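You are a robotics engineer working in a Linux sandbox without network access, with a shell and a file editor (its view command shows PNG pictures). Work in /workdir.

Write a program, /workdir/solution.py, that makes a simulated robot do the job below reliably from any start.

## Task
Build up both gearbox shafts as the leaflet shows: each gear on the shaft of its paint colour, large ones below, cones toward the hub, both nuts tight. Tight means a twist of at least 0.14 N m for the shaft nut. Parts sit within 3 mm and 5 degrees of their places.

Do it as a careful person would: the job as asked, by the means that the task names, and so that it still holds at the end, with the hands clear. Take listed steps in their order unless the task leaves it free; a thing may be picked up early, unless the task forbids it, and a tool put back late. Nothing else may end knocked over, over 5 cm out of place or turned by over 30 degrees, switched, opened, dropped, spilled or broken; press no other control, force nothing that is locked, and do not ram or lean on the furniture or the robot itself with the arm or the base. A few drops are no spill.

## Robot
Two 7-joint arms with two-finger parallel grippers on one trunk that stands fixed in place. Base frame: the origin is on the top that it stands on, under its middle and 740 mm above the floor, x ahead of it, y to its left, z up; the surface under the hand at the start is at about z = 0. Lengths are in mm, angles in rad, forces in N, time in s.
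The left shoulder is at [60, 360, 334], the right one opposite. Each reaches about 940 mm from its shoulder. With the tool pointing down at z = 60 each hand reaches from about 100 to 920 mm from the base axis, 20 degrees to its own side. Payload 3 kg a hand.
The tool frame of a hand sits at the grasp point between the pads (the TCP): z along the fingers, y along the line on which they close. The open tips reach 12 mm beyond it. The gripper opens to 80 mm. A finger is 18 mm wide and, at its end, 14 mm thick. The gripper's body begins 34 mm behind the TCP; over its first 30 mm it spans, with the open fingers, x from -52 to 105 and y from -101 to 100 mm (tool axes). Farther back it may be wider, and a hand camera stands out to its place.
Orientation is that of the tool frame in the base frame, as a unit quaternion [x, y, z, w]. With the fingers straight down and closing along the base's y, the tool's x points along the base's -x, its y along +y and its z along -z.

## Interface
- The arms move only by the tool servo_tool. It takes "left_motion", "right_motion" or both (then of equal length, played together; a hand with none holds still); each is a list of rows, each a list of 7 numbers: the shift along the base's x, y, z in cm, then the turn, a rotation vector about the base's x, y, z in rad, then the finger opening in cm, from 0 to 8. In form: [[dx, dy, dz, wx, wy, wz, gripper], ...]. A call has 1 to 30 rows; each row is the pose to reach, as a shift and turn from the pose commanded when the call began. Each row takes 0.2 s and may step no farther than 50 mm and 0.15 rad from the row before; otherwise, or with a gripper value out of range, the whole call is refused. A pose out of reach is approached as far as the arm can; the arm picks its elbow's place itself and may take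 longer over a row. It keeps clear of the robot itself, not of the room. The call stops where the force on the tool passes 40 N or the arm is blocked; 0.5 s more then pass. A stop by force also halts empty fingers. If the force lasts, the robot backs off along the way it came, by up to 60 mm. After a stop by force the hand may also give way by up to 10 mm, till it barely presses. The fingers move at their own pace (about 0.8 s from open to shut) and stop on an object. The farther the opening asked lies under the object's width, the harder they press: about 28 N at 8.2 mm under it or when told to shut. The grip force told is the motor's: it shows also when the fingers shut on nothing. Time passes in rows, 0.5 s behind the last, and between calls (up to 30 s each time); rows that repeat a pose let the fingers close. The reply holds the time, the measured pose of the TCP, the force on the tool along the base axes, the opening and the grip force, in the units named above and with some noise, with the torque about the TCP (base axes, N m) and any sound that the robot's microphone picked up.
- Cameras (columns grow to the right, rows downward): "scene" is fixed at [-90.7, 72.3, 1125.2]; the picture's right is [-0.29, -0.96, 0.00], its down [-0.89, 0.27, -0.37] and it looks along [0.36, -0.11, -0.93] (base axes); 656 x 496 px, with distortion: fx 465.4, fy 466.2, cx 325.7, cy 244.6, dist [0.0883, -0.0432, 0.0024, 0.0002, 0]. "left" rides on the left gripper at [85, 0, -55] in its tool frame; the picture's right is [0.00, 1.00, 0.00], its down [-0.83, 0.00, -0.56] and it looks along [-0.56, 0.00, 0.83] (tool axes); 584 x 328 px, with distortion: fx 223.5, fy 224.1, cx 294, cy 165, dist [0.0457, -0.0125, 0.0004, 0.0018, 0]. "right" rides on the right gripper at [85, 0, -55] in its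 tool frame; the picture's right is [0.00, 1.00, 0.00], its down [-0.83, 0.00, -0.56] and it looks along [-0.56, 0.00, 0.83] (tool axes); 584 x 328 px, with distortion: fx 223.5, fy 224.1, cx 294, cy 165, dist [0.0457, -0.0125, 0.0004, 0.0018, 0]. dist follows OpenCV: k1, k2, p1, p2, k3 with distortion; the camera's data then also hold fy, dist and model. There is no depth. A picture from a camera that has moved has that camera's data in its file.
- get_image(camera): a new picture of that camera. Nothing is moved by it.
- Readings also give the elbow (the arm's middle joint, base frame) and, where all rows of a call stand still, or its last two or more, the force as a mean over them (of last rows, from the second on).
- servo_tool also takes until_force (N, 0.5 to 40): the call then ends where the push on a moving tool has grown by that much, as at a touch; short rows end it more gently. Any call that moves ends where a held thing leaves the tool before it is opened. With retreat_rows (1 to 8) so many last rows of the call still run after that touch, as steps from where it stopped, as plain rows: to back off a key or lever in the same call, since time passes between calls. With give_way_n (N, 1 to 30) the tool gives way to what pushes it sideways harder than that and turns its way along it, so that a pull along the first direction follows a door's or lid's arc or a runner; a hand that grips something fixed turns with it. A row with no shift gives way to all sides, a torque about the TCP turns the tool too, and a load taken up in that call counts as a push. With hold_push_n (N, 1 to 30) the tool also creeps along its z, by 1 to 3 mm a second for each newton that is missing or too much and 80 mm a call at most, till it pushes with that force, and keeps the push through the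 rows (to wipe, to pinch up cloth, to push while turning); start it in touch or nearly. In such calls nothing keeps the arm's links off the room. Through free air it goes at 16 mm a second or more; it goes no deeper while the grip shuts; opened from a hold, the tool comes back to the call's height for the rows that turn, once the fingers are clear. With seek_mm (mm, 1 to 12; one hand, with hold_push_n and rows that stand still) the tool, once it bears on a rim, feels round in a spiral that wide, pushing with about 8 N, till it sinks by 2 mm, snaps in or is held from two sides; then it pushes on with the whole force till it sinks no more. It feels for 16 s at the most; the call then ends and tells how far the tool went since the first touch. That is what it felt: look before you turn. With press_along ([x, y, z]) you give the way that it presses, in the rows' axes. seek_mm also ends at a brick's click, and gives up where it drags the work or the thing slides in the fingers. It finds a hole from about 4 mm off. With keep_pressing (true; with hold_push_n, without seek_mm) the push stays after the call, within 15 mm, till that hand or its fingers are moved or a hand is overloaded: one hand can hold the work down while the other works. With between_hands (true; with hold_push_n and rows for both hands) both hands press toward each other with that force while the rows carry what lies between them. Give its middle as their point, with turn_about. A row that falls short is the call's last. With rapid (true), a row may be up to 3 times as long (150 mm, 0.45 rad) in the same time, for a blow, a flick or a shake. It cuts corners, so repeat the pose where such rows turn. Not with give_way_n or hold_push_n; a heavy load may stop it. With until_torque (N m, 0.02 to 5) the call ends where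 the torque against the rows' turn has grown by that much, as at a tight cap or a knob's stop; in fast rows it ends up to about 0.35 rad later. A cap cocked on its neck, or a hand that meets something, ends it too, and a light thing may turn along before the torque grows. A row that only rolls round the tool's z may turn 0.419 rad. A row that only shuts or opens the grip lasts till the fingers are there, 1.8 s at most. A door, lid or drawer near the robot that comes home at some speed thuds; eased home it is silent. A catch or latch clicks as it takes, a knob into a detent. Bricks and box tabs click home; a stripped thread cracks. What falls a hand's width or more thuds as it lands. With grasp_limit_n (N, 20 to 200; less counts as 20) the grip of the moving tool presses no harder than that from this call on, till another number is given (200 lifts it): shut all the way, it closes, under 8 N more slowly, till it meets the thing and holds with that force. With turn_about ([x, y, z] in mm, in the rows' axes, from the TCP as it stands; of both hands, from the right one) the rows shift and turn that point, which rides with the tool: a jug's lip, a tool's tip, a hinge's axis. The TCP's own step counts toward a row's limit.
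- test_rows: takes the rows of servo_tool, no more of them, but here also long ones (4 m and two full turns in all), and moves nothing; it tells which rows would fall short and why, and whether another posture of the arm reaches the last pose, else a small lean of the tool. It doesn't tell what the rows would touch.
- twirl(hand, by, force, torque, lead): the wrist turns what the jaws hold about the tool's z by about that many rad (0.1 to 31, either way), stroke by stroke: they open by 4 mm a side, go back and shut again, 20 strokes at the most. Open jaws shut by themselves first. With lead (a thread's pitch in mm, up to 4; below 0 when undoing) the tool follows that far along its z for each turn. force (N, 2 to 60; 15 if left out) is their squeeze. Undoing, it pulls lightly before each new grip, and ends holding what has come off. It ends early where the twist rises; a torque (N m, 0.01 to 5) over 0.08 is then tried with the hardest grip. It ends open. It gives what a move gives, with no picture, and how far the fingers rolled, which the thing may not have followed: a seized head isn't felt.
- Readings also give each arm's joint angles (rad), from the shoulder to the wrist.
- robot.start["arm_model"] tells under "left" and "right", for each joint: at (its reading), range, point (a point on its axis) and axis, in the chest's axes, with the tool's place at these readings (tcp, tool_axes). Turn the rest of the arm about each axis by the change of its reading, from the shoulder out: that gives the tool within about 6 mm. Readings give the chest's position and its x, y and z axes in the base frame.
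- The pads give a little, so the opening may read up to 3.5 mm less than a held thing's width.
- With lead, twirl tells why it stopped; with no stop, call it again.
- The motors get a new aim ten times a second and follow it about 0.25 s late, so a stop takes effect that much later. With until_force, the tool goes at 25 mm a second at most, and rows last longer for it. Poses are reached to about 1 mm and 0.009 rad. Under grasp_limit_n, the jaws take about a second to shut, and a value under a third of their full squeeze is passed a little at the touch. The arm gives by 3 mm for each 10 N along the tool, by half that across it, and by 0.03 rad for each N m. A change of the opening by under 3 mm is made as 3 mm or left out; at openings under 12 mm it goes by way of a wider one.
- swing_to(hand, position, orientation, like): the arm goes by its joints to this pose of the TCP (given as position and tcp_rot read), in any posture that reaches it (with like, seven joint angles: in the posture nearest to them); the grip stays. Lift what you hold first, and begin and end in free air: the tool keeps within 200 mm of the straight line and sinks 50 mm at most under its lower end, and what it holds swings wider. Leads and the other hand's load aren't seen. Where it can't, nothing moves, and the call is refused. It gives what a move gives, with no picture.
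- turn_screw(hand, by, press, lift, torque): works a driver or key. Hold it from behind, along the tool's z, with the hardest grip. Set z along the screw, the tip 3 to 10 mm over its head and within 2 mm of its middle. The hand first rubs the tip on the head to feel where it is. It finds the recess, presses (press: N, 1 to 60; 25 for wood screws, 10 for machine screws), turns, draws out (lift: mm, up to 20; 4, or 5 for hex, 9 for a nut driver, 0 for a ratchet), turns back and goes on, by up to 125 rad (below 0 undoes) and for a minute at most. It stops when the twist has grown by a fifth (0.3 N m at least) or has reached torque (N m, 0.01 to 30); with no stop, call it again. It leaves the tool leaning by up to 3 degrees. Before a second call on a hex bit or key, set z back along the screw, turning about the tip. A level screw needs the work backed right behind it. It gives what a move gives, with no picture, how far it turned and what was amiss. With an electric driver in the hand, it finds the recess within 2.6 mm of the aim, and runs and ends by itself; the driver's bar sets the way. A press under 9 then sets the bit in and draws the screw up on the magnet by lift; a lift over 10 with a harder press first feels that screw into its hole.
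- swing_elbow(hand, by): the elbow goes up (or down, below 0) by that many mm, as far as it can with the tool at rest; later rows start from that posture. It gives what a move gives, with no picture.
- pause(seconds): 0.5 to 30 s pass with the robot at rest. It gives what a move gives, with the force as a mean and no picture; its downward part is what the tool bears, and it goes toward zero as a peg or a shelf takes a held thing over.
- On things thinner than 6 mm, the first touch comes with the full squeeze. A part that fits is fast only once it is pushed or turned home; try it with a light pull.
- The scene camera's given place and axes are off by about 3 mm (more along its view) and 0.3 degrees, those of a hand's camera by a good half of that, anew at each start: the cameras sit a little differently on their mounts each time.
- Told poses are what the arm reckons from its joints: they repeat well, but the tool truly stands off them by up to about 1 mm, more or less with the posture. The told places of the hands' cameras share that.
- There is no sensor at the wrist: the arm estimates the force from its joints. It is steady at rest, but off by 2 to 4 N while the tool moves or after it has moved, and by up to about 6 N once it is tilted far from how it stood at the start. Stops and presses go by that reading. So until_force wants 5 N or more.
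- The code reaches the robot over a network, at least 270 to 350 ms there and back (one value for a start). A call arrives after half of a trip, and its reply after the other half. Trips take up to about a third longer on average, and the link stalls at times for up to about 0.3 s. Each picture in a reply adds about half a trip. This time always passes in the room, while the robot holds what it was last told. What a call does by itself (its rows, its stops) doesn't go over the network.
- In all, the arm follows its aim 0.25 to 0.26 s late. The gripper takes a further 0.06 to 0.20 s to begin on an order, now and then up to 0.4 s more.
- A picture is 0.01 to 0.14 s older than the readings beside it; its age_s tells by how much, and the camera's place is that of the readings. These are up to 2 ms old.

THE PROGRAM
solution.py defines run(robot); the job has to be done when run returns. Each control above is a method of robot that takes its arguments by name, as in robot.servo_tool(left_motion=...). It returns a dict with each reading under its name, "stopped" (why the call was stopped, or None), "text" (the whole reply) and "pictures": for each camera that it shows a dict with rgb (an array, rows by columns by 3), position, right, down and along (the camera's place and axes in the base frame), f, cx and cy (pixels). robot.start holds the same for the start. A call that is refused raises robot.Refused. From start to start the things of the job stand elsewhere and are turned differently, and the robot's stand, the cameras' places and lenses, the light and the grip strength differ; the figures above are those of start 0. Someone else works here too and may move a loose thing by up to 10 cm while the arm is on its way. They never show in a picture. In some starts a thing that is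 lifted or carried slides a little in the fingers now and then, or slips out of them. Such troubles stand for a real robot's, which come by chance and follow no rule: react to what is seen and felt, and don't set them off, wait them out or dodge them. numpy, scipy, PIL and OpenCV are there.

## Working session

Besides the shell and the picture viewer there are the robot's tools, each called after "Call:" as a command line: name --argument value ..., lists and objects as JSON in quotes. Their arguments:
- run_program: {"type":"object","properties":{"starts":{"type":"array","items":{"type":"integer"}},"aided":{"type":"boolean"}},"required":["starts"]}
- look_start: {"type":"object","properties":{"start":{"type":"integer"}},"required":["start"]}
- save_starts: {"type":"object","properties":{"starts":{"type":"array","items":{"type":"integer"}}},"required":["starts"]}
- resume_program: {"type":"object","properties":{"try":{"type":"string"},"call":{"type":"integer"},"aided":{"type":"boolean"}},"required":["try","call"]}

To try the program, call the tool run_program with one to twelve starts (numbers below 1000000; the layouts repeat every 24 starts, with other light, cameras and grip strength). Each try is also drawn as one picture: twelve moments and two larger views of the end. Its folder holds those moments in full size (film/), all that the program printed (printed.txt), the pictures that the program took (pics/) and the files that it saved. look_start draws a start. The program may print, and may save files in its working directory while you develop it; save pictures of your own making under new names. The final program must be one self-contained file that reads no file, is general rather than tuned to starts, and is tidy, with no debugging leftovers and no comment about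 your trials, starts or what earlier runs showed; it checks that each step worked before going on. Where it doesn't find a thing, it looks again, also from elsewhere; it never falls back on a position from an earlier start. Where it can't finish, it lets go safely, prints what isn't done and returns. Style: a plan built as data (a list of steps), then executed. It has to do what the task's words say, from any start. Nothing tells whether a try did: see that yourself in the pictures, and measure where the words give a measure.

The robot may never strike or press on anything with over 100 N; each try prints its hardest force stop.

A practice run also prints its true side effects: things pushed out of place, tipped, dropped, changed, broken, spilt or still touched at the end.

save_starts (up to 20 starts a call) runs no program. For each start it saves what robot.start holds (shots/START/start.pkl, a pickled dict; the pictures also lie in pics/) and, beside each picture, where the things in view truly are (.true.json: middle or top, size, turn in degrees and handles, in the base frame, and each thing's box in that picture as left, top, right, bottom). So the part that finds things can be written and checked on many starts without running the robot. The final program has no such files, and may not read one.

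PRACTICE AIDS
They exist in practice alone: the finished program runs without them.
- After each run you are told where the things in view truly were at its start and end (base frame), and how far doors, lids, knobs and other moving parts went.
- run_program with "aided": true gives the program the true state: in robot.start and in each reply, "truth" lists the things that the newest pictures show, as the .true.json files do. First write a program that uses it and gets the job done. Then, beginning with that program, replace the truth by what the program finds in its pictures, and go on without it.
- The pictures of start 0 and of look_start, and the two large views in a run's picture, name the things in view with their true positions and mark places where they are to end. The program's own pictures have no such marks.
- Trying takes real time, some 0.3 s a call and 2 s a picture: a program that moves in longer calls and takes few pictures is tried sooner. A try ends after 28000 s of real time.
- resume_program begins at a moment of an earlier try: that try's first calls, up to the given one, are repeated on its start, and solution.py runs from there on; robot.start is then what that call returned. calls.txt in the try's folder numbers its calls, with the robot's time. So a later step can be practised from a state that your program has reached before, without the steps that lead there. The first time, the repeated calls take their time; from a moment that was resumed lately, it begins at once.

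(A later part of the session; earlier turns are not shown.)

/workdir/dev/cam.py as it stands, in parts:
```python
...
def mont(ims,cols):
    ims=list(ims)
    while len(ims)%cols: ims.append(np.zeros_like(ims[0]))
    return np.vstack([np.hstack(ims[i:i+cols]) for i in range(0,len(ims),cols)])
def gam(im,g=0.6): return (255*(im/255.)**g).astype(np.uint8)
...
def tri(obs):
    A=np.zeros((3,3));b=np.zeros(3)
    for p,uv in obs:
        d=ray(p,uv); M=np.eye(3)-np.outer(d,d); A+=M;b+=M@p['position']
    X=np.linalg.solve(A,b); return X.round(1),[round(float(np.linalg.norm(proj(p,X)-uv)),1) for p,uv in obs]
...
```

```bash
cd /workdir; mkdir -p src; cat > src/10_head.py <<'E'
"""Builds up both gearbox shafts as the leaflet shows.

The hand cameras survey the bench and measure the shafts. Each part is then looked at
from close by, picked up, measured in the fingers, threaded on its shaft and checked on
its seat. Last, the nuts are run down and tightened. Lengths are in mm, angles in rad.
"""
from dataclasses import dataclass, field

import cv2
import numpy as np
from scipy.ndimage import gaussian_filter, map_coordinates
from scipy.optimize import least_squares
from scipy.sparse.csgraph import dijkstra
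from scipy.spatial.transform import Rotation

HANDS = ("left", "right")
UP = np.array([0.0, 0.0, 1.0])


class Trouble(Exception):
    """A step did not go as it should."""


def unit(v):
    v = np.asarray(v, float)
    return v / np.linalg.norm(v, axis=-1, keepdims=True)


def turn(rotvec):
    return Rotation.from_rotvec(rotvec).as_matrix()


def tool_axes(yaw, tilt=0.0):
    """Fingers down, turned by yaw and tilted about the line of closing (camera up if > 0)."""
    return turn([0, 0, yaw]) @ turn([0, tilt, 0]) @ np.diag([-1.0, 1.0, -1.0])


def beads(start, end, radius):
    """A row of spheres (x, y, z, radius) that fills a capsule."""
    count = int(np.ceil(np.linalg.norm(np.subtract(end, start)) / radius)) + 1
    return np.column_stack([np.linspace(start, end, count), np.full(count, radius)])

E
cat > src/30_arm.py <<'E'

# ---------------------------------------------------------------- arms and room

# Capsules (link, start, end, radius) from the arm's foot, with all joints at zero.
LINK_SHAPES = [
    (0, (-85, 0, 55), (0, 0, 55), 80), (0, (0, 0, 110), (0, 0, 140), 70),
    (1, (0, 0, 190), (0, -70, 334), 58), (2, (0, 70, 334), (0, 0, 480), 58),
    (3, (0, 0, 530), (82, 52, 650), 58), (4, (82, -52, 650), (0, 0, 760), 58),
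    (5, (0, 0, 790), (0, 10, 830), 56), (5, (0, 50, 860), (0, 90, 960), 34),
    (5, (0, 76, 1034), (0, 76, 1034), 54), (6, (0, 0, 1034), (0, 0, 1034), 52),
    (6, (-88, 0, 1000), (-88, 0, 1110), 46)]
# Capsules in the tool frame: palm, body, wrist handle, camera with its stalk.
HAND_SHAPES = [
    ((0, -82, -54), (0, 82, -54), 21), ((0, -72, -88), (0, 72, -88), 32),
    ((0, -65, -122), (0, 65, -122), 26), ((40, 0, -85), (85, 0, -57), 20)]
# The camera mast between the arms, in the base frame.
MAST = np.vstack([
    beads((0, 0, 10), (0, 0, 40), 48), beads((0, 0, 70), (0, 0, 90), 32),
    beads((-110, 0, 112), (48, 0, 112), 26), beads((-10, 0, 130), (-165, 0, 720), 28),
    beads((-165, 0, 720), (-165, 0, 900), 28), beads((-150, 0, 1000), (-150, 0, 1000), 130)])
REACH_LIMIT_X = 745.0


class Arm:
    """Kinematics and rough shape of one arm; every method takes a batch of postures."""

    def __init__(self, start, hand):
        model = start["arm_model"][hand]
        chest, axes = np.array(start["chest position"]), np.array(start["chest axes"])
        self.at = np.array(model["at"])
        self.low, self.high = np.array(model["range"]).T
        self.points = chest + np.array(model["point"]) @ axes
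        self.axes = unit(np.array(model["axis"]) @ axes)
        self.tcp = chest + np.array(model["tcp"]) @ axes
        self.tool = Rotation.from_matrix((np.array(model["tool_axes"]) @ axes).T).as_matrix()
        self.foot = self.points[0] * [1, 1, 0]
        self.side = np.sign(self.foot[1])

        turns, shifts = self.links(np.zeros(7))
        centres, radii, owners = [], [], []
        for link, *capsule in LINK_SHAPES:
            row = beads(*capsule)
            centres.append((row[:, :3] + self.foot - shifts[0, link]) @ turns[0, link])
            radii.append(row[:, 3])
            owners += [link] * len(row)
        for capsule in HAND_SHAPES:
            row = beads(*capsule)
            centres.append(self.tcp + row[:, :3] @ self.tool.T)
            radii.append(row[:, 3])
            owners += [7] * len(row)
        self.centres, self.radii, self.owners = np.vstack(centres), np.hstack(radii), np.array(owners)

    def links(self, q):
        """How each link has turned and shifted since the start."""
        q = np.atleast_2d(q)
        turns, shifts = [np.tile(np.eye(3), (len(q), 1, 1))], [np.zeros((len(q), 3))]
        for j in range(7):
            step = turn(np.outer(q[:, j] - self.at[j], self.axes[j]))
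            offset = self.points[j] - step @ self.points[j]
            shifts.append(shifts[-1] + np.einsum("nab,nb->na", turns[-1], offset))
            turns.append(turns[-1] @ step)
        return np.stack(turns, 1), np.stack(shifts, 1)

    def pose(self, q):
        turns, shifts = self.links(q)
        return turns[:, 7] @ self.tcp + shifts[:, 7], turns[:, 7] @ self.tool

    def spheres(self, q):
        turns, shifts = self.links(q)
        return np.einsum("nkab,kb->nka", turns[:, self.owners], self.centres) + shifts[:, self.owners]

    def slack(self, q):
        """The distance to the nearest joint limit."""
        return np.minimum(q - self.low, self.high - q).min(-1)

    def solve(self, position, axes, q, steps=40):
        """Postures near q that put the tool at the poses, and which of them get there."""
        q = np.array(np.atleast_2d(q), float)
        for left in range(steps, -1, -1):
            turns, shifts = self.links(q)
            tcp = turns[:, 7] @ self.tcp + shifts[:, 7]
            twist = Rotation.from_matrix(axes @ (turns[:, 7] @ self.tool).transpose(0, 2, 1))
            error = np.hstack([(position - tcp) / 300, twist.as_rotvec()])
            if left == 0:
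                return q, np.linalg.norm(error, axis=1) < 2e-3
            lines = np.einsum("njab,jb->nja", turns[:, :7], self.axes)
            pivots = np.einsum("njab,jb->nja", turns[:, :7], self.points) + shifts[:, :7]
            jac = np.concatenate([np.cross(lines, tcp[:, None] - pivots) / 300, lines], 2)
            inverse = jac @ np.linalg.inv(jac.transpose(0, 2, 1) @ jac + 1e-4 * np.eye(6))
            ease = np.maximum(self.low + 0.3 - q, 0) - np.maximum(q - self.high + 0.3, 0)
            ease *= 0.5 * (left > 4)
            step = ease + np.einsum("nja,na->nj", inverse, error - np.einsum("nja,nj->na", jac, ease))
            step /= np.maximum(1, np.abs(step).max(1, keepdims=True) / 0.4)
            q = np.clip(q + step, self.low + 0.02, self.high - 0.02)

    def bearing(self, position):
        return np.arctan2(position[1] - self.foot[1], position[0] - self.foot[0])

    def plain_posture(self, position, yaw):
        """A first guess with the elbow up and the wrist straight."""
        bearing = self.bearing(position)
        middle = (self.low[6] + self.high[6]) / 2
        roll = (self.side * (yaw - bearing) - middle + np.pi) % (2 * np.pi) - np.pi + middle
        return np.array([-self.side * bearing, 0.2, 0.0, 2.1, 0.0, 0.85, roll])


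@dataclass
class Room:
    """What the arms have to keep clear of."""
    leaflet: np.ndarray = None
    shafts: dict = field(default_factory=dict)
    loose: list = field(default_factory=list)

    def leaflet_gap(self, points):
        if self.leaflet is None:
            return np.maximum(470 - points[..., 0], points[..., 2] - LEAFLET_HEIGHT)
        x, y, z = np.moveaxis((points - [*self.leaflet[:2], 0]) @ turn([0, 0, self.leaflet[2]]), -1, 0)
        front = z * np.cos(LEAFLET_LEAN) - x * np.sin(LEAFLET_LEAN)
        across = np.maximum(front, z - LEAFLET_HEIGHT)
        aside = np.abs(y) - LEAFLET_WIDTH / 2
        return np.hypot(np.maximum(across, 0), np.maximum(aside, 0)) + np.minimum(np.maximum(across, aside), 0)

    def gap(self, points, skip=None):
        """The distance from points to the nearest thing on the bench, but for skip."""
        gap = np.minimum(self.leaflet_gap(points), REACH_LIMIT_X - points[..., 0])
        drums = [(part.place, part.kind.radius, part.kind.height) for part in self.loose if part is not skip]
        for shaft in self.shafts.values():
            if shaft is not skip:
                drums += [(shaft.place, 14, SHAFT_TOP), (shaft.place, *shaft.bulk)]
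        for place, radius, top in drums:
            out = np.linalg.norm(points[..., :2] - place[:2], axis=-1) - radius
            over = points[..., 2] - top
            gap = np.minimum(gap, np.hypot(np.maximum(out, 0), np.maximum(over, 0)))
        if len(self.shafts) == 2:
            a, b = (shaft.place[:2] for shaft in self.shafts.values())
            along = unit(b - a)
            local = (points[..., :2] - (a + b) / 2) @ np.array([along, [-along[1], along[0]]]).T
            beyond = np.concatenate([np.abs(local) - PLATE_HALF, points[..., 2:] - PLATE_TOP], -1)
            gap = np.minimum(gap, np.linalg.norm(np.maximum(beyond, 0), axis=-1))
        return gap


def sphere_gap(centres, radii, others, other_radii):
    """The least gap between two sets of spheres, for each posture."""
    between = np.linalg.norm(centres[:, :, None] - others[:, None], axis=-1)
    return (between - radii[:, None] - other_radii).min((1, 2))

E
cat > dev/consts_tmp.py <<'E'
LEAFLET_HEIGHT=265.; LEAFLET_WIDTH=420.; LEAFLET_LEAN=np.radians(63); SHAFT_TOP=138.; PLATE_HALF=np.array([125.,50.]); PLATE_TOP=12.
E
cat > dev/t3.py <<'E'
import json,pickle,time,sys
for f in ('src/10_head.py','dev/consts_tmp.py','src/30_arm.py'): exec(open(f).read())
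from types import SimpleNamespace as NS
np.set_printoptions(precision=2,suppress=True,linewidth=170)
st=pickle.load(open('shots/0/start.pkl','rb')); arms={h:Arm(st,h) for h in HANDS}
L=json.load(open('dev/layouts.json'))
PARK=np.array([-1.2,-0.2,0,2.2,0,1.14,0])
def gaps(h,q,room,skip):
    a=arms[h]; o=arms['left' if h=='right' else 'right']; S=a.spheres(q); far=a.owners>=3; end=a.owners>=5; near=a.owners<=2
    own=sphere_gap(S[:,end],a.radii[end],S[:,near],a.radii[near])
    oth=sphere_gap(S[:,far],a.radii[far],o.spheres(PARK),o.radii)
    mast=sphere_gap(S[:,far],a.radii[far],MAST[None,:,:3],MAST[:,3])
    rm=(np.minimum(room.gap(S[:,far],skip),S[:,far,2])-a.radii[far]).min(1)
    return np.stack([own,oth,mast,rm],1)
def cands(h,pos,room,skip):
    a=arms[h]; Rs=[];Q=[];info=[]
    for tilt in np.radians([0,-12,15,28,40]):
        for yaw in np.radians(np.arange(0,360,15)):
            for q5 in (0,1.3,-1.3,2.5,-2.5):
                q=a.plain_posture(pos,yaw)
                if q5:
                    q[[1,3,4,5]]=0.4,2.6,q5,0.2-0.1*abs(q5); q[6]=(q[6]-q5+0.785+np.pi)%(2*np.pi)-np.pi-0.785
                Q.append(q);Rs.append(tool_axes(yaw,tilt));info.append((tilt,yaw))
    Rs=np.array(Rs);info=np.array(info)
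    q,ok=a.solve(pos,Rs,np.array(Q))
    q,Rs,info=q[ok],Rs[ok],info[ok]
    if not len(q): return []
    q2,ok=a.solve(pos-50*Rs[:,:,2],Rs,q,10)
    g=np.minimum(gaps(h,q,room,skip),gaps(h,q2,room,skip)); sl=np.minimum(a.slack(q),a.slack(q2))
    sc=np.minimum((g-[20,20,10,0]).min(1),sl*300)
    return [(sc[i],h,np.degrees(info[i]).round(),q[i],g[i].round(),sl[i].round(2)) for i in np.where(ok)[0]]
if __name__=='__main__':
  for s,d in L.items():
    lf=[t for t in d if t['name']=='leaflet'][0]; yw=np.radians(lf['yaw']+90)
    room=Room(leaflet=np.array([lf['centre'][0]-96.5*np.cos(yw),lf['centre'][1]-96.5*np.sin(yw),yw]))
    room.loose=[NS(name=t['name'],place=np.array(t['centre'],float),kind=NS(radius=t['size'][0]/2,height=t['size'][2])) for t in d if t['name']!='leaflet']
    for p in room.loose:
        r=sorted(np.linalg.norm(p.place[:2]-arms[h].foot[:2]) for h in HANDS)
        if not((r[0]<190) or np.hypot(*p.place[:2])<150 or room.leaflet_gap(p.place)<50): continue
        pos=p.place*[1,1,0]+[0,0,15 if 'large' not in p.name else 30]
        c=sorted([x for h in HANDS for x in cands(h,pos,room,p)],key=lambda x:-x[0])
        print(s,p.name,p.place[:2],np.round(r))
        v=[x for x in c if x[2][0]==0]
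        if v: print('    vert',round(v[0][0]),*v[0][1:])
        if not v or v[0][0]<25: print('    best',round(c[0][0]),*c[0][1:])
E
time python3 dev/t3.py
```

```text
0 ball bearing [132.  10.] [357. 377.]
    vert 9 right [  0. 210.] [ 1.11  0.62  0.4   2.21  2.55 -0.41  1.46] [171. 118.  19.  42.] 0.07
    best 33 left [-12. 195.] [ 0.37  0.52  0.63  2.71 -0.94  0.12 -0.99] [104. 211.  44.  33.] 0.24
0 brass synchro ring [ 142. -260.] [129. 625.]
    vert -42 left [  0. 180.] [ 1.88  0.81 -0.44  1.85  0.57  0.61 -2.06] [202. -22.   2.  44.] 0.92
    best 20 right [-12. 225.] [ 0.76  0.37  0.47  2.96  2.1  -0.09  1.48] [ 40. 354. 112.  33.] 0.08
0 small blue marked gear [155. 248.] [147. 615.]
    vert -28 left [  0. 345.] [ 0.36  0.3   0.18  2.94 -2.64  0.11 -3.37] [ -8. 395. 141.  48.] 0.05
    best 33 left [-12. 135.] [ 0.69  0.43  0.35  2.8   2.57 -0.17  0.81] [ 57. 344.  98.  33.] 0.21
1 synchro hub [ 235. -328.] [178. 710.]
    vert 31 right [  0. 165.] [-0.18  0.32  0.08  2.86 -2.56  0.04 -0.42] [ 56. 518. 272.  31.] 0.15
2 brass synchro ring [174. 272.] [144. 642.]
    vert -40 right [0. 0.] [ 1.82  0.85 -0.44  1.78  0.56  0.64  1.05] [208. -20.  16.  48.] 0.88
    best 33 left [-12. 135.] [ 0.63  0.42  0.27  2.81  2.57 -0.16  0.67] [ 54. 361. 119.  33.] 0.2
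2 large blue marked gear [ 189. -353.] [129. 724.]
    vert -56 left [ 0. 45.] [ 0.69  1.37  1.1   1.32 -1.24  1.18 -3.61] [232. -36. 235.  63.] 0.04
    best 21 right [-12. 180.] [-0.17  0.36  0.42  2.87  2.59 -0.18  0.8 ] [ 41. 546. 265.  26.] 0.13
2 brass synchro ring [107. 177.] [189. 539.]
    vert 48 left [ 0. 90.] [ 0.97  0.32  0.05  2.84 -2.5   0.03 -1.19] [ 69. 292.  64.  48.] 0.17
2 brass synchro ring [ 174. -499.] [180. 866.]
    vert 43 right [  0. 135.] [-0.55  0.32 -0.06  2.85  2.59  0.04  0.73] [ 63. 593. 337.  48.] 0.15
3 brass synchro ring [ 172. -448.] [142. 816.]
    vert -45 right [ 0. 75.] [-0.25  0.3  -0.14  2.94  2.73  0.1   1.86] [-25. 579. 325.  48.] 0.04
    best 32 right [-12. 135.] [-0.64  0.42 -0.26  2.81 -2.58 -0.16 -0.67] [ 52. 581. 344.  33.] 0.2
4 small yellow marked gear [  94. -192.] [172. 553.]
    vert 35 right [  0. 270.] [ 1.75  0.31 -0.09  2.88  2.59  0.06  0.64] [ 55. 307.  62.  48.] 0.13
4 small blue marked gear [103. 222.] [144. 584.]
    vert -6 right [  0. 135.] [ 1.03  0.73  0.43  2.02 -0.59  0.52 -0.46] [188.  14.  64.  48.] 0.98
    best 33 left [-12. 105.] [ 1.41  0.42 -0.33  2.8  -2.57 -0.17 -0.78] [ 55. 293.  71.  33.] 0.21
4 shaft nut [ 489. -177.] [467. 687.]
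    vert 29 right [ 0. 45.] [-0.09  0.52  0.38  2.42 -0.68  0.3   0.12] [145. 468. 318.  29.] 0.57
6 ball bearing [184. 286.] [144. 658.]
    vert -35 left [0. 0.] [ 0.06  0.3   0.17  2.94 -2.67  0.11 -3.39] [-15. 461. 196.  48.] 0.06
    best 33 left [-12. 150.] [ 0.64  0.42 -0.31  2.8  -2.57 -0.17 -0.75] [ 55. 429. 186.  33.] 0.21
6 brass synchro ring [166. 507.] [181. 874.]
    vert 37 left [  0. 210.] [-0.63  0.32 -0.05  2.85  2.59  0.03  0.4 ] [ 60. 594. 337.  37.] 0.16
7 large yellow marked gear [161. 509.] [180. 875.]
    vert 12 left [ 0. 15.] [-1.24  0.25 -0.03  2.89 -2.51 -0.01  1.5 ] [ 32. 572. 322.  63.] 0.04
    best 45 left [40. 30.] [-1.42  0.24  0.49  2.89 -0.51  0.78  0.13] [ 65. 589. 332.  50.] 0.15
8 synchro hub [ 154. -243.] [150. 610.]
    vert 3 right [  0. 255.] [ 1.41  0.3  -0.19  2.94  2.61  0.11  0.45] [ 23. 344. 133.  48.] 0.05
    best 33 left [-12. 240.] [ 1.67  0.71 -0.22  2.    0.79  0.37 -1.31] [187.  56.  48.  33.] 0.95
8 small blue marked gear [149. 517.] [181. 882.]
    vert 44 left [  0. 225.] [-1.38  0.32  0.06  2.85 -2.59  0.03 -1.1 ] [ 64. 584. 334.  48.] 0.16
8 brass synchro ring [95.  0.] [362. 362.]
    vert -24 right [  0. 195.] [ 1.24  0.59  0.35  2.26  2.59 -0.37  1.79] [166. 119. -14.  48.] 0.1
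    best -2 right [-12. 180.] [ 0.81  0.71  0.66  2.22  2.63 -0.42  1.83] [170. 144.   8.  33.] 0.05
9 ball bearing [ 126. -242.] [135. 606.]
    vert -27 left [  0. 195.] [ 1.91  0.77 -0.44  1.93  0.58  0.57 -1.8 ] [196.  -7.   2.  48.] 0.9
    best 26 right [-12. 240.] [ 0.97  0.41  0.3   2.83  2.58 -0.14  0.77] [ 46. 335.  93.  33.] 0.19
11 brass synchro ring [224. 291.] [178. 671.]
    vert 42 left [  0. 165.] [ 0.06  0.32  0.07  2.86 -2.59  0.04 -0.69] [ 62. 489. 214.  42.] 0.15
12 brass synchro ring [ 163. -515.] [186. 881.]
    vert 48 right [  0. 120.] [-0.69  0.32 -0.03  2.84  2.58  0.02  0.88] [ 69. 595. 339.  48.] 0.17
14 brass synchro ring [189. 297.] [144. 670.]
    vert -31 left [  0. 210.] [ 0.97  0.3  -0.19  2.95  2.65  0.12  1.8 ] [-11. 411. 159.  45.] 0.03
    best 33 left [-12. 150.] [ 0.39  0.42  0.29  2.81  2.57 -0.16  0.71] [ 54. 393. 158.  33.] 0.2
15 synchro hub [ 161. -258.] [144. 626.]
    vert -35 left [  0. 180.] [ 1.84  0.81 -0.44  1.85  0.57  0.61 -2.09] [202. -15.  10.  48.] 0.92
    best 33 right [-12. 225.] [ 0.68  0.42  0.31  2.81  2.57 -0.16  0.76] [ 54. 374. 144.  33.] 0.21
16 brass synchro ring [102. -63.] [300. 425.]
    vert 8 right [  0. 150.] [ 1.61  0.48 -0.33  2.49 -2.48 -0.24  1.18] [126. 233.  18.  46.] 0.2
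    best 32 right [-12. 135.] [ 0.75  0.48  0.35  2.56 -2.56 -0.08  1.26] [124. 287.  42.  33.] 0.3
17 brass synchro ring [ 202. -348.] [143. 722.]
    vert -41 left [ 0. 60.] [ 0.81  1.2   0.78  1.34 -0.92  0.98 -3.44] [231. -21. 202.  48.] 0.2
    best 33 right [-12. 180.] [-0.08  0.42  0.34  2.81  2.58 -0.16  0.82] [ 53. 542. 268.  33.] 0.21
18 brass synchro ring [159. 234.] [160. 602.]
    vert 23 left [  0. 105.] [ 0.45  0.31  0.14  2.91 -2.6   0.08 -1.26] [ 43. 376. 156.  48.] 0.1
    best 33 left [-12. 150.] [ 0.52  0.45  0.48  2.77  2.53 -0.19  1.06] [ 60. 339. 102.  33.] 0.2
18 small yellow marked gear [ 222. -294.] [175. 674.]
    vert 39 right [  0. 210.] [ 0.75  0.31 -0.08  2.87  2.59  0.05  0.7 ] [ 59. 431. 212.  48.] 0.14
18 shaft nut [ 547. -283.] [493. 807.]
    vert 38 right [ 0. 45.] [ 0.65  0.56 -0.4   2.33  0.65  0.35 -1.1 ] [156. 442. 289.  38.] 0.65
19 brass synchro ring [167. 278.] [135. 647.]
    vert -48 right [  0. 270.] [ 1.4   0.78 -0.    1.79 -0.    0.57 -3.31] [207. -28.  88.  48.] 0.34
    best 25 left [-12. 150.] [ 0.65  0.41 -0.24  2.83 -2.58 -0.14 -0.68] [ 45. 426. 171.  33.] 0.19
20 brass synchro ring [180. 355.] [120. 725.]
    vert -59 right [ 0. 30.] [ 1.07  1.06  0.44  1.36 -0.52  0.84  1.14] [230. -39. 138.  48.] 0.67
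    best 11 left [-12. 180.] [ 0.01  0.37 -0.33  2.94 -2.3  -0.07 -1.16] [ 31. 503. 263.  33.] 0.1
21 ball bearing [188. 265.] [159. 638.]
    vert 22 left [  0. 120.] [ 0.18  0.31  0.15  2.91 -2.6   0.09 -1.27] [ 42. 439. 184.  40.] 0.09
    best 33 left [-12. 120.] [ 0.75  0.43  0.18  2.77  2.57 -0.19  0.45] [ 57. 350. 109.  33.] 0.21
21 brass synchro ring [ 182. -420.] [136. 789.]
    vert -46 left [  0. 105.] [ 1.22  1.34  0.43  0.77 -0.48  1.1  -2.89] [235. -26.  73.  48.] 0.38
    best 27 right [-12. 150.] [-0.58  0.42  0.32  2.83  2.58 -0.14  0.81] [ 47. 616. 353.  33.] 0.2
22 brass synchro ring [ 74. 120.] [240. 480.]
    vert 45 left [  0. 240.] [ 1.29  0.34 -0.09  2.79 -2.08 -0.04  1.19] [ 76. 248.  55.  48.] 0.24
22 small yellow marked gear [ 213. -405.] [160. 780.]
    vert 22 right [  0. 180.] [ 0.17  0.31 -0.15  2.91  2.6   0.09  0.57] [ 42. 530. 314.  48.] 0.09
    best 33 right [-12. 165.] [-0.1   0.44 -0.36  2.76 -2.56 -0.2  -0.77] [ 70. 552. 323.  33.] 0.2
23 brass synchro ring [211. 340.] [152. 716.]
    vert 12 left [  0. 150.] [-0.37  0.3   0.18  2.93 -2.61  0.1  -1.26] [ 32. 532. 247.  48.] 0.07
    best 33 left [-12. 180.] [-0.09  0.43  0.38  2.78  2.56 -0.18  0.85] [ 62. 473. 242.  33.] 0.21
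23 ball bearing [ 195. -242.] [179. 617.]
    vert 38 right [  0. 240.] [ 0.39  0.32  0.06  2.86 -2.59  0.04 -1.16] [ 63. 458. 165.  38.] 0.15
real	0m22.105s
user	0m20.594s
sys	0m0.765s
```

```bash
cd /workdir; cat > src/40_motion.py <<'E'

# ---------------------------------------------------------------- moving

PARKED = np.array([-1.2, -0.2, 0.0, 2.2, 0.0, 1.14, 0.0])
FULLY_OPEN = 80.0


def other(hand):
    return "right" if hand == "left" else "left"


class Mover:
    """Moves the hands, and keeps the latest readings."""

    def __init__(self, robot, room):
        self.robot, self.room, self.reading = robot, room, robot.start
        self.arms = {hand: Arm(robot.start, hand) for hand in HANDS}
        self.aim = {hand: self.pose(hand) for hand in HANDS}
        self.asked = {hand: FULLY_OPEN for hand in HANDS}
        self.load = {hand: None for hand in HANDS}

    def pose(self, hand):
        return (np.array(self.reading[f"{hand}_position"], float),
                Rotation.from_quat(self.reading[f"{hand}_tcp_rot"]).as_matrix())

    def posture(self, hand):
        return np.array(self.reading[f"{hand}_joint angles"], float)

    def width(self, hand):
        return self.reading[f"{hand}_grip_width"]

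    def call(self, control, **arguments):
        try:
            self.reading = getattr(self.robot, control)(**arguments)
        except self.robot.Refused as refusal:
            raise Trouble(f"{control} was refused: {refusal}") from None
        return self.reading

    def margin(self, hand, q, opening=None, skip=None):
        """How much room to spare (mm, below 0 for too little) the arm has in each posture."""
        arm, idle = self.arms[hand], self.arms[other(hand)]
        centres, radii = arm.spheres(q), arm.radii
        half = (self.width(hand) if opening is None else opening) / 2 + 7
        tips = np.vstack([beads((0, side * half, 2), (0, side * half, -24), 10) for side in (-1, 1)])
        if self.load[hand] is not None:
            tips = np.vstack([tips, self.load[hand]])
        position, axes = arm.pose(q)
        tip_centres = position[:, None] + np.einsum("nab,kb->nka", axes, tips[:, :3])
        near, far, end = arm.owners <= 2, arm.owners >= 3, arm.owners >= 5
        moving = np.concatenate([centres[:, far], tip_centres], 1)
        moving_radii = np.hstack([radii[far], tips[:, 3]])
        return np.min([
            sphere_gap(centres[:, end], radii[end], centres[:, near], radii[near]) - 25,
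            sphere_gap(moving, moving_radii, idle.spheres(self.posture(other(hand))), idle.radii) - 25,
            sphere_gap(moving, moving_radii, MAST[None, :, :3], MAST[:, 3]) - 12,
            (self.room.gap(centres[:, far], skip) - radii[far]).min(1) - 10,
            (centres[:, far, 2] - radii[far]).min(1) - 5,
            2 * (self.room.gap(tip_centres, skip) - tips[:, 3]).min(1) - 6,
            300 * (arm.slack(q) - 0.03)], 0)

    def stopovers(self, hand, ends):
        """Postures that a swing may pass through: over its ends, and high over the bench."""
        arm = self.arms[hand]
        places, axes, seeds = [], [], []
        for q in ends:
            (position,), (now,) = arm.pose(q)
            outward = unit((position - arm.foot) * [1, 1, 0])
            for rise in (40, 100, 180):
                for out in (-80, 0, 70, 150):
                    places.append(position + rise * UP + out * outward)
                    axes.append(now)
                    seeds.append(q)
            for reach, height in ((330, 260), (420, 330), (520, 330)):
                places.append(arm.foot + reach * outward + height * UP)
                axes.append(tool_axes(arm.bearing(position)))
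                seeds.append(arm.plain_posture(position, arm.bearing(position)))
        q, found = arm.solve(np.array(places), np.array(axes), np.array(seeds), 25)
        rolled = [np.append(via[:6], end[6]) for via in q[found] if abs(via[4]) < 0.3 for end in ends]
        q = np.vstack([q[found], np.reshape(rolled, (-1, 7))])
        return q[self.margin(hand, q) > 10]

    def swing_is_clear(self, hand, start, end):
        share = np.linspace(0, 1, max(8, int(np.abs(end - start).max() / 0.05)))
        q = start + share[:, None] * (end - start)
        path, _ = self.arms[hand].pose(q)
        line = path[0] + share[:, None] * (path[-1] - path[0])
        if np.linalg.norm(path - line, axis=1).max() > 180 or path[:, 2].min() < line[:, 2].min() - 20:
            return False
        margin = self.margin(hand, q)
        travelled = np.linalg.norm(path - path[0], axis=1), np.linalg.norm(path - path[-1], axis=1)
        wanted = np.minimum(margin[0] - 3 + 0.1 * travelled[0], margin[-1] - 3 + 0.1 * travelled[1])
        return bool((margin >= np.minimum(wanted, 15)).all())

    def swing(self, hand, goal):
        """Goes by the joints to a posture, along the shortest clear chain of swings."""
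        arm, start = self.arms[hand], self.posture(hand)
        if np.abs(goal - start).max() < 0.02:
            return
        nodes = np.array([start, goal])
        if self.swing_is_clear(hand, start, goal) and self.try_swing(hand, goal):
            return
        nodes = np.vstack([nodes, self.stopovers(hand, nodes)])
        cost = np.linalg.norm((nodes[:, None] - nodes) * [1.5, 1.5, 1, 1, 0.7, 0.7, 0.4], axis=-1) + 0.5
        cost[0, 1] = cost[1, 0] = 0
        here, cleared, refusals = 0, set(), 0
        while here != 1:
            toward = dijkstra(cost, indices=1, return_predecessors=True)[1]
            if toward[here] < 0 or refusals > 5:
                raise Trouble(f"the {hand} arm finds no clear way")
            node = here
            while node != 1 and ((node, toward[node]) in cleared
                                 or self.swing_is_clear(hand, nodes[node], nodes[toward[node]])):
                cleared.add((node, toward[node]))
                node = toward[node]
            if node == 1:
                if self.try_swing(hand, nodes[toward[here]]):
                    here = toward[here]
                    continue
                node, refusals = here, refusals + 1
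            cost[node, toward[node]] = cost[toward[node], node] = 0

    def try_swing(self, hand, q):
        (position,), (axes,) = self.arms[hand].pose(q)
        try:
            self.call("swing_to", hand=hand, position=position.tolist(), like=q.tolist(),
                      orientation=Rotation.from_matrix(axes).as_quat().tolist())
        except Trouble:
            return False
        self.aim[hand] = position, axes
        if self.reading["stopped"]:
            self.aim[hand] = self.pose(hand)
            raise Trouble(f"the {hand} arm was stopped: {self.reading['stopped']}")
        return True

    def rows(self, hand, position, axes, pace):
        start, start_axes = self.aim[hand]
        shift, twist = position - start, Rotation.from_matrix(axes @ start_axes.T).as_rotvec()
        count = int(np.clip(np.ceil(max(np.linalg.norm(shift) / pace, np.linalg.norm(twist) / 0.12)), 1, 26))
        return [[*(shift * i / count / 10).tolist(), *(twist * i / count).tolist(), self.asked[hand] / 10]
                for i in range(1, count + 1)]

    def glide(self, hand, position=None, axes=None, opening=None, pace=25, rest=0, **options):
        """Moves the tool in a straight line; tells whether it got there."""
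        position = self.aim[hand][0] if position is None else np.asarray(position, float)
        axes = self.aim[hand][1] if axes is None else axes
        if opening is not None:
            self.asked[hand] = float(np.clip(opening, 0, FULLY_OPEN))
        rows = self.rows(hand, position, axes, pace)
        self.call("servo_tool", **{f"{hand}_motion": rows + rows[-1:] * rest}, **options)
        arrived = not self.reading["stopped"] and np.linalg.norm(self.pose(hand)[0] - position) < 4
        self.aim[hand] = (position, axes) if arrived else self.pose(hand)
        return arrived

    def posture_for(self, hand, position, axes, seed):
        q, found = self.arms[hand].solve(np.asarray(position, float), axes, seed)
        if not found[0]:
            raise Trouble(f"the {hand} hand cannot reach {np.round(position)}")
        return q[0]

    def park(self, hand):
        self.swing(hand, PARKED)

E
cat > dev/e4.py <<'E'
import pickle,time
def run(robot):
    np.set_printoptions(precision=2,suppress=True,linewidth=150)
    m=Mover(robot,Room())
    def pic(c,name):
        r=robot.get_image(camera=c); p=dict(r['pictures'][c]); p['truth']=r.get('truth'); p['reading']={k:v for k,v in m.reading.items() if k not in('pictures','truth')}
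        pickle.dump(p,open(name+'.pkl','wb'))
    order=sorted(HANDS,key=lambda h:-abs(m.pose(h)[0][1]))
    def view(h,az):
        a=m.arms[h]; yaw=a.side*np.radians(az); pos=a.foot+370*np.array([np.cos(yaw),np.sin(yaw),0])+350*UP
        m.swing(h,m.posture_for(h,pos,tool_axes(yaw,np.radians(25)),a.plain_posture(pos,yaw)))
        print(h,az,m.pose(h)[0]-pos,m.posture(h),m.reading['t'])
        pic(h,f'survey_{h}_{az}')
    for h in order: view(h,35)
    for h in order:
        view(h,-10); view(h,-55); m.park(h)
    pic('scene','survey_scene')
E
cat src/10_head.py dev/consts_tmp.py src/30_arm.py src/40_motion.py dev/e4.py > solution.py
```

```text
(no output)
```

Call:
run_program --starts '[0]' --aided true

```text
start 0: the program ran to its end; ended at 39 s after 19 calls; force stops 0; side effects: none; picture: runs/007_start0/film.png
truly, at the start (base frame, mm): ball bearing middle [132.0, 10.0, 7.0], turned 157.0 degrees; large yellow marked gear middle [381.0, 264.0, 14.0], turned 29.0 degrees; brass synchro ring middle [268.0, 225.0, 4.0], turned 156.0 degrees; synchro hub middle [594.0, 287.0, 11.0], turned -64.0 degrees; brass synchro ring middle [524.0, 33.0, 4.0], turned 161.0 degrees; small yellow marked gear middle [239.0, -451.0, 14.0], turned -46.0 degrees; ball bearing middle [553.0, -340.0, 7.0], turned -122.0 degrees; large blue marked gear middle [404.0, -253.0, 14.0], turned 43.0 degrees; brass synchro ring middle [259.0, -3.0, 4.0], turned -120.0 degrees; synchro hub middle [296.0, -249.0, 11.0], turned 114.0 degrees; brass synchro ring middle [142.0, -260.0, 4.0], turned -113.0 degrees; small blue marked gear middle [155.0, 248.0, 14.0], turned -137.0 degrees; shaft nut middle [509.0, -39.0, 7.0], turned -142.0 degrees; shaft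 nut middle [208.0, -89.0, 7.0], turned -22.0 degrees; leaflet middle [677.0, -20.0, 133.0], turned -88.0 degrees
truly, at the end (base frame, mm): ball bearing middle [132.0, 10.0, 7.0], turned 157.0 degrees; large yellow marked gear middle [381.0, 264.0, 14.0], turned 29.0 degrees; brass synchro ring middle [268.0, 225.0, 4.0], turned 156.0 degrees; synchro hub middle [594.0, 287.0, 11.0], turned -64.0 degrees; brass synchro ring middle [524.0, 33.0, 4.0], turned 161.0 degrees; ball bearing middle [553.0, -340.0, 7.0], turned -122.0 degrees; large blue marked gear middle [404.0, -253.0, 14.0], turned 43.0 degrees; brass synchro ring middle [259.0, -3.0, 4.0], turned -120.0 degrees; synchro hub middle [296.0, -249.0, 11.0], turned 114.0 degrees; brass synchro ring middle [142.0, -260.0, 4.0], turned -113.0 degrees; small blue marked gear middle [155.0, 248.0, 14.0], turned -137.0 degrees; shaft nut middle [509.0, -39.0, 7.0], turned -142.0 degrees; shaft nut middle [208.0, -89.0, 7.0], turned -22.0 degrees
right 35 [ 1.41  0.42 -0.1 ] [-0.59 -0.27 -0.01  2.27  0.    1.57  0.  ] 2.8
left 35 [ 0.41 -0.42  0.1 ] [-0.58 -0.27 -0.02  2.27 -0.01  1.58  0.01] 6.5
right -10 [ 0.32 -0.15 -0.5 ] [ 0.17 -0.27  0.    2.28 -0.    1.57  0.  ] 10.1
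right -55 [-0.02 -0.69  0.1 ] [ 0.9  -0.27  0.06  2.28  0.01  1.58 -0.01] 13.0
left -10 [-0.18  0.65  0.  ] [ 0.15 -0.27  0.02  2.27  0.01  1.58 -0.01] 25.6
left -55 [-0.82  0.59 -0.3 ] [ 0.93 -0.28  0.03  2.28  0.01  1.58 -0.  ] 28.4
```

```bash
cd /workdir; cat runs/007_start0/calls.txt | tr '\n' ';'; python3 - <<'E'
import sys; sys.path.insert(0,'dev')
from cam import *
ims=[gam(pickle.load(open(f'runs/007_start0/survey_{h}_{a}.pkl','rb'))['rgb'][::-1,::-1,::-1],0.8) for h,As in(('left',(35,-10,-55)),('right',(-55,-10,35))) for a in As]
cv2.imwrite('dev/a.png',mont(ims,3))
E
```

```text
1 2.8 s swing_to;2 3.1 s get_image;3 6.5 s swing_to;4 6.9 s get_image;5 10.1 s swing_to;6 10.4 s get_image;7 13.0 s swing_to;8 13.3 s get_image;9 15.9 s swing_to;10 20.3 s swing_to;11 22.5 s swing_to;12 25.6 s swing_to;13 25.9 s get_image;14 28.4 s swing_to;15 28.7 s get_image;16 31.9 s swing_to;17 36.4 s swing_to;18 38.4 s swing_to;19 38.8 s get_image;
```

View /workdir/dev/a.png

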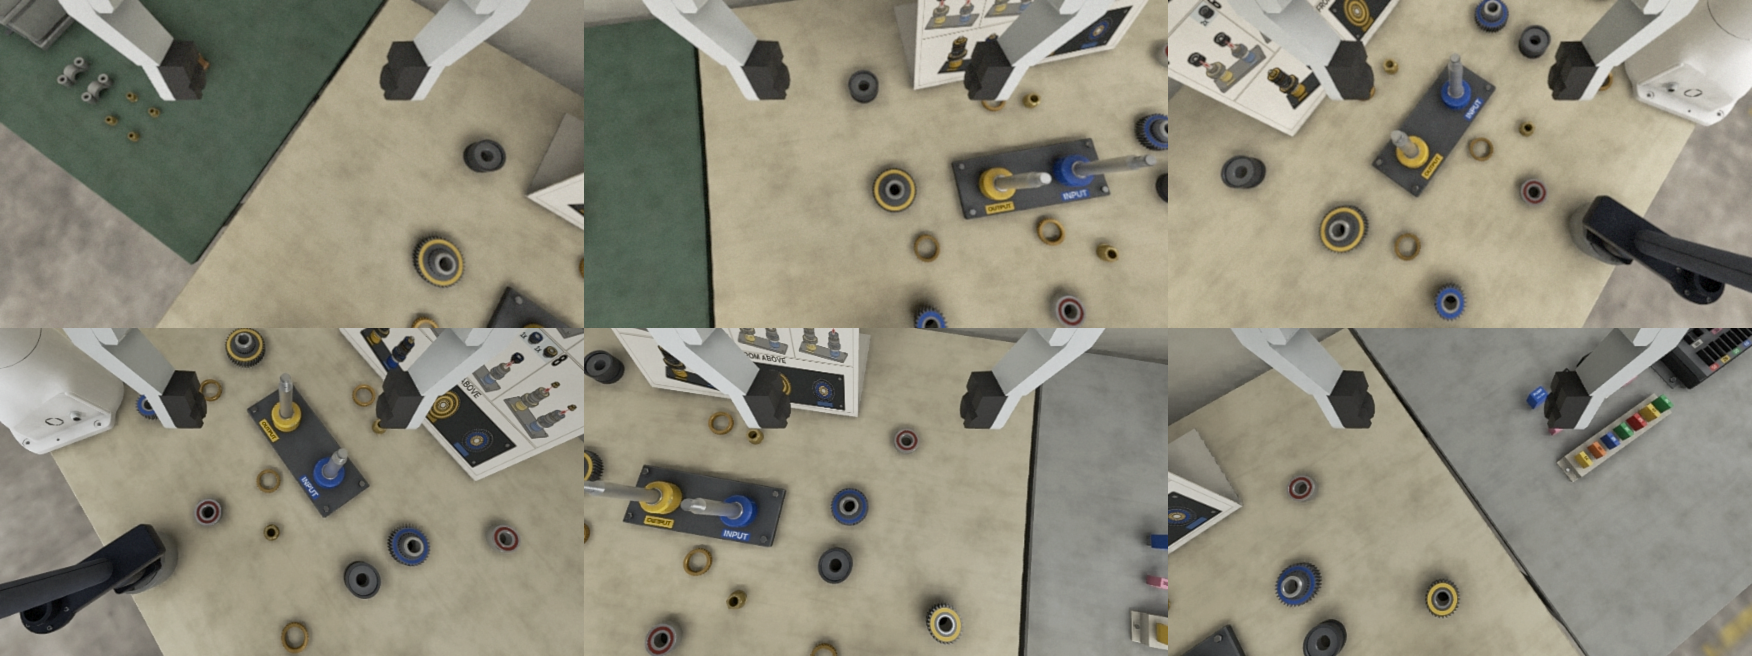

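```bash
cd /workdir; python3 - <<'E'
import sys; sys.path.insert(0,'dev')
from cam import *
P=lambda n:pickle.load(open(f'runs/007_start0/survey_{n}.pkl','rb'))
f=lambda u,v,c,r:(583-(u-584*c),327-(v-328*r))
print('Ytop',tri([(P('left_-10'),f(1045,180,1,0)),(P('left_-55'),f(1399,137,2,0)),(P('right_-55'),f(286,380,0,1))]))
print('Btop',tri([(P('left_-10'),f(1151,160,1,0)),(P('left_-55'),f(1455,60,2,0)),(P('right_-55'),f(341,455,0,1)),(P('right_-10'),f(690,505,1,1))]))
print('c1',tri([(P('left_-10'),f(963,219,1,0)),(P('left_-55'),f(1418,196,2,0)),(P('right_-10'),f(623,521,1,1))]))
print('c2',tri([(P('left_-10'),f(1110,194,1,0)),(P('right_-55'),f(326,517,0,1)),(P('right_-10'),f(773,546,1,1))]))
print('c3',tri([(P('left_-10'),f(950,155,1,0)),(P('left_-55'),f(1371,162,2,0)),(P('right_-10'),f(641,465,1,1))]))
E
sed -i 's/^        rolled = \[np.append(via\[:6\], end\[6\]) for via in q\[found\] if abs(via\[4\]) < 0.3 for end in ends\]/&/; s/^        q = np.vstack(\[q\[found\], np.reshape(rolled, (-1, 7))\])/        q = np.vstack([q[found], np.reshape(rolled, (-1, 7)), np.linspace(*ends, 7)[2:5]])/' src/40_motion.py
```

```text
Ytop (array([356.3,  77.2, 133.7]), [2.0, 3.0, 2.9])
Btop (array([357.6, -62.4, 134.1]), [4.2, 2.9, 0.3, 1.5])
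c1 (array([303.9, 144.5,   5.3]), [0.7, 1.2, 0.9])
c2 (array([ 306.5, -129.2,    7.7]), [1.7, 1.7, 0.9])
c3 (array([416.8, 143.4,  10.7]), [4.3, 1.8, 3.3])
```

```bash
cd /workdir; cat > dev/consts_tmp.py <<'E'
LEAFLET_HEIGHT=265.; LEAFLET_WIDTH=420.; LEAFLET_LEAN=np.radians(63); SHAFT_TOP=135.; PLATE_HALF=np.array([136.,56.]); PLATE_TOP=12.
import pickle,time
from types import SimpleNamespace as NS
np.set_printoptions(precision=2,suppress=True,linewidth=150)
def room0(robot):
    d=robot.start['truth']; d=d['things'] if isinstance(d,dict) else d
    lf=[t for t in d if t['name']=='leaflet'][0]; yw=np.radians(lf['yaw']+90)
    room=Room(leaflet=np.array([lf['centre'][0]-96.5*np.cos(yw),lf['centre'][1]-96.5*np.sin(yw),yw]))
    room.loose=[NS(name=t['name'],place=np.array(t['centre'],float)*[1,1,0],kind=NS(radius=t['size'][0]/2,height=t['size'][2])) for t in d if t['name']!='leaflet']
    room.shafts={'yellow':NS(place=np.array([356.5,77.5,0]),bulk=(30,32)),'blue':NS(place=np.array([357.5,-62.5,0]),bulk=(30,32))}
    return room
def pic(m,c,name):
    r=m.robot.get_image(camera=c); p=dict(r['pictures'][c]); p['truth']=r.get('truth'); p['reading']={k:v for k,v in m.reading.items() if k not in('pictures','truth')}
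    pickle.dump(p,open(name+'.pkl','wb')); return p
E
cat > dev/e5.py <<'E'
def run(robot):
    m=Mover(robot,room0(robot)); print(robot.start['truth'].keys() if isinstance(robot.start['truth'],dict) else robot.start['truth'][0])
    m.park('right'); h='left'; a=m.arms[h]
    Y=m.room.shafts['yellow'].place; B=m.room.shafts['blue'].place
    def go(pos,yaw,tilt=0):
        m.swing(h,m.posture_for(h,pos,tool_axes(yaw,tilt),a.plain_posture(pos,yaw)))
    b=a.bearing(Y)
    def err(tag): 
        p,R=m.pose(h); print(tag,p-m.aim[h][0],Rotation.from_matrix(R@m.aim[h][1].T).as_rotvec()*1000,m.reading[h+'_ft_force'],m.reading['t'])
    go(Y+170*UP,b); err('swing')
    for k,dy in enumerate((0,1.5,-1.5,-3.0)):
        m.glide(h,Y+165*UP,tool_axes(b+dy),rest=1); err('yaw'); pic(m,h,f'Y{k}')
    m.glide(h,Y+165*UP,tool_axes(b),rest=1); err('back')
    for i in range(3):
        m.glide(h,rest=1); err('still')
    for d in ([.5,0,0],[.5,0,0],[0,-.5,0],[0,-.5,0],[0,0,-5],[0,0,-5],[0,0,10]):
        m.glide(h,m.aim[h][0]+d,rest=1); err(str(d))
    m.call('pause',seconds=1); err('pause')
    m.glide(h,Y+230*UP,tool_axes(b,0.5),rest=1); pic(m,h,'Y4')
    go(Y+[-60,60,130],-0.8,-0.6); pic(m,h,'Y5')
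    go(Y+[-60,60,80],-0.8,-0.5); pic(m,h,'Y6')
    go(B+165*UP,a.bearing(B)); pic(m,h,'B0')
    m.park('left'); h='right'; a=m.arms[h]
    for nm,P,yaw in (('brg',[553,-340,0],0),('SB',[155,248,0],2.4)):
        if nm=='SB': continue
        P=np.array(P,float)
        go(P+60*UP,yaw); pic(m,h,nm+'_mid')
        go(P+[61,0,79],yaw,0.35); pic(m,h,nm+'_top')
        go(P+[10,0,55],yaw,-0.4); pic(m,h,nm+'_side')
    go(B+165*UP,a.bearing(B)); pic(m,h,'B1')
E
cat src/10_head.py dev/consts_tmp.py src/30_arm.py src/40_motion.py dev/e5.py > solution.py
```

```text
(no output)
```

Call:
run_program --starts '[0]' --aided true

```text
start 0: the program crashed; ended at 45 s after 24 calls; force stops 0; side effects: none; picture: runs/008_start0/film.png
truly, at the start (base frame, mm): ball bearing middle [132.0, 10.0, 7.0], turned 157.0 degrees; large yellow marked gear middle [381.0, 264.0, 14.0], turned 29.0 degrees; brass synchro ring middle [268.0, 225.0, 4.0], turned 156.0 degrees; synchro hub middle [594.0, 287.0, 11.0], turned -64.0 degrees; brass synchro ring middle [524.0, 33.0, 4.0], turned 161.0 degrees; small yellow marked gear middle [239.0, -451.0, 14.0], turned -46.0 degrees; ball bearing middle [553.0, -340.0, 7.0], turned -122.0 degrees; large blue marked gear middle [404.0, -253.0, 14.0], turned 43.0 degrees; brass synchro ring middle [259.0, -3.0, 4.0], turned -120.0 degrees; synchro hub middle [296.0, -249.0, 11.0], turned 114.0 degrees; brass synchro ring middle [142.0, -260.0, 4.0], turned -113.0 degrees; small blue marked gear middle [155.0, 248.0, 14.0], turned -137.0 degrees; shaft nut middle [509.0, -39.0, 7.0], turned -142.0 degrees; shaft nut middle [208.0, -89.0, 7.0], turned -22.0 degrees; leaflet middle [677.0, -20.0, 133.0], turned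 -88.0 degrees
truly, at the end (base frame, mm): ball bearing middle [132.0, 10.0, 7.0], turned 157.0 degrees; large yellow marked gear middle [381.0, 264.0, 14.0], turned 29.0 degrees; brass synchro ring middle [268.0, 225.0, 4.0], turned 156.0 degrees; synchro hub middle [594.0, 287.0, 11.0], turned -64.0 degrees; brass synchro ring middle [524.0, 33.0, 4.0], turned 161.0 degrees; ball bearing middle [553.0, -340.0, 7.0], turned -122.0 degrees; large blue marked gear middle [404.0, -253.0, 14.0], turned 43.0 degrees; brass synchro ring middle [259.0, -3.0, 4.0], turned -120.0 degrees; synchro hub middle [296.0, -249.0, 11.0], turned 114.0 degrees; brass synchro ring middle [142.0, -260.0, 4.0], turned -113.0 degrees; small blue marked gear middle [155.0, 248.0, 14.0], turned -137.0 degrees; shaft nut middle [509.0, -39.0, 7.0], turned -142.0 degrees; shaft nut middle [208.0, -89.0, 7.0], turned -22.0 degrees; leaflet middle [677.0, -20.0, 133.0], turned -88.0 degrees
{'name': 'ball bearing', 'centre': [132.0, 10.0, 7.0], 'size': [50.0, 50.0, 14.0], 'yaw': 157.0, 'tilt': 0, 'foot_top_z': [0.0, 14.0]}
swing [-0.7 -0.6  0.1] [ 1.86 -0.74 -3.48] [-1.4, -1.1, -1.1] 5.3
yaw [-0.1  0.5 -0.2] [2.6  1.11 0.98] [-1.3, -1.0, -1.9] 6.6
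yaw [-0.1  0.  -0.7] [ 3.01  3.31 -0.76] [-0.4, -0.9, -1.3] 10.7
yaw [-0.1  0.3  0.3] [-1.7   3.62 -0.82] [-1.3, -1.5, 0.4] 17.5
yaw [ 0.1 -0.2 -0.1] [ 3.12  3.2  -2.71] [-2.3, -0.5, -0.4] 21.6
back [0.1 0.2 0.1] [ 3.71 -1.48  0.98] [0.6, -1.0, -0.9] 28.2
still [0.  0.1 0. ] [ 3.71 -1.49 -1.62] [0.6, -1.0, -0.9] 29.4
still [0.1 0.2 0. ] [ 3.71 -1.49 -1.62] [0.6, -1.1, -0.9] 30.6
still [0.1 0.1 0. ] [ 3.71 -1.49 -1.62] [0.6, -1.0, -0.9] 31.9
[0.5, 0, 0] [-0.4  0.1  0. ] [ 3.71 -1.49 -1.62] [0.6, -1.0, -0.9] 33.1
[0.5, 0, 0] [-0.1  0.1  0.1] [ 3.71 -1.49 -1.62] [-0.1, -0.2, -1.9] 34.4
[0, -0.5, 0] [-0.1  0.6  0.2] [ 3.71 -1.49 -1.62] [-0.2, -0.2, -2.0] 35.6
[0, -0.5, 0] [-0.4  0.2 -0.1] [ 3.71 -1.49 -1.62] [-1.2, 0.7, -2.8] 36.9
[0, 0, -5] [0.  0.1 0. ] [ 3.71 -1.49 -1.62] [-0.2, 1.0, 0.0] 38.1
[0, 0, -5] [-0.1  0.  -0.4] [ 4.46  0.37 -1.62] [-2.5, -1.7, -0.3] 39.3
[0, 0, 10] [-0.1  0.1  0.5] [ 3.71 -1.49 -1.62] [-0.3, -0.3, -0.4] 40.6
pause [-0.1  0.2  0.3] [ 3.71 -1.49 -1.62] [-0.3, -0.3, -0.3] 42.4
Traceback (most recent call last):
  File "solution.py", line 385, in run
    go(Y+[-60,60,130],-0.8,-0.6); pic(m,h,'Y5')
    ~~^^^^^^^^^^^^^^^^^^^^^^^^^^
  File "solution.py", line 371, in go
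    m.swing(h,m.posture_for(h,pos,tool_axes(yaw,tilt),a.plain_posture(pos,yaw)))
              ~~~~~~~~~~~~~^^^^^^^^^^^^^^^^^^^^^^^^^^^^^^^^^^^^^^^^^^^^^^^^^^^^
  File "solution.py", line 360, in posture_for
    raise Trouble(f"the {hand} hand cannot reach {np.round(position)}")
<run_path>.Trouble: the left hand cannot reach [296. 138. 130.]
```

```bash
cd /workdir; python3 - <<'E'
s=open('dev/e5.py').read()
a=s.index("    m.glide(h,Y+165*UP,tool_axes(b),rest=1); err('back')"); b=s.index("    m.glide(h,Y+230*UP")
s=s[:a]+"    go(Y+170*UP,b)\n"+s[b:]
s=s.replace("""    go(Y+[-60,60,130],-0.8,-0.6); pic(m,h,'Y5')
    go(Y+[-60,60,80],-0.8,-0.5); pic(m,h,'Y6')
""","""    go(B+[40,45,165],-1.8,-0.5); pic(m,h,'B2')
    go(B+[70,45,125],-2.2,-0.6); pic(m,h,'B3')
""")
open('dev/e5.py','w').write(s)
E
cat src/10_head.py dev/consts_tmp.py src/30_arm.py src/40_motion.py dev/e5.py > solution.py
```

```text
(no output)
```

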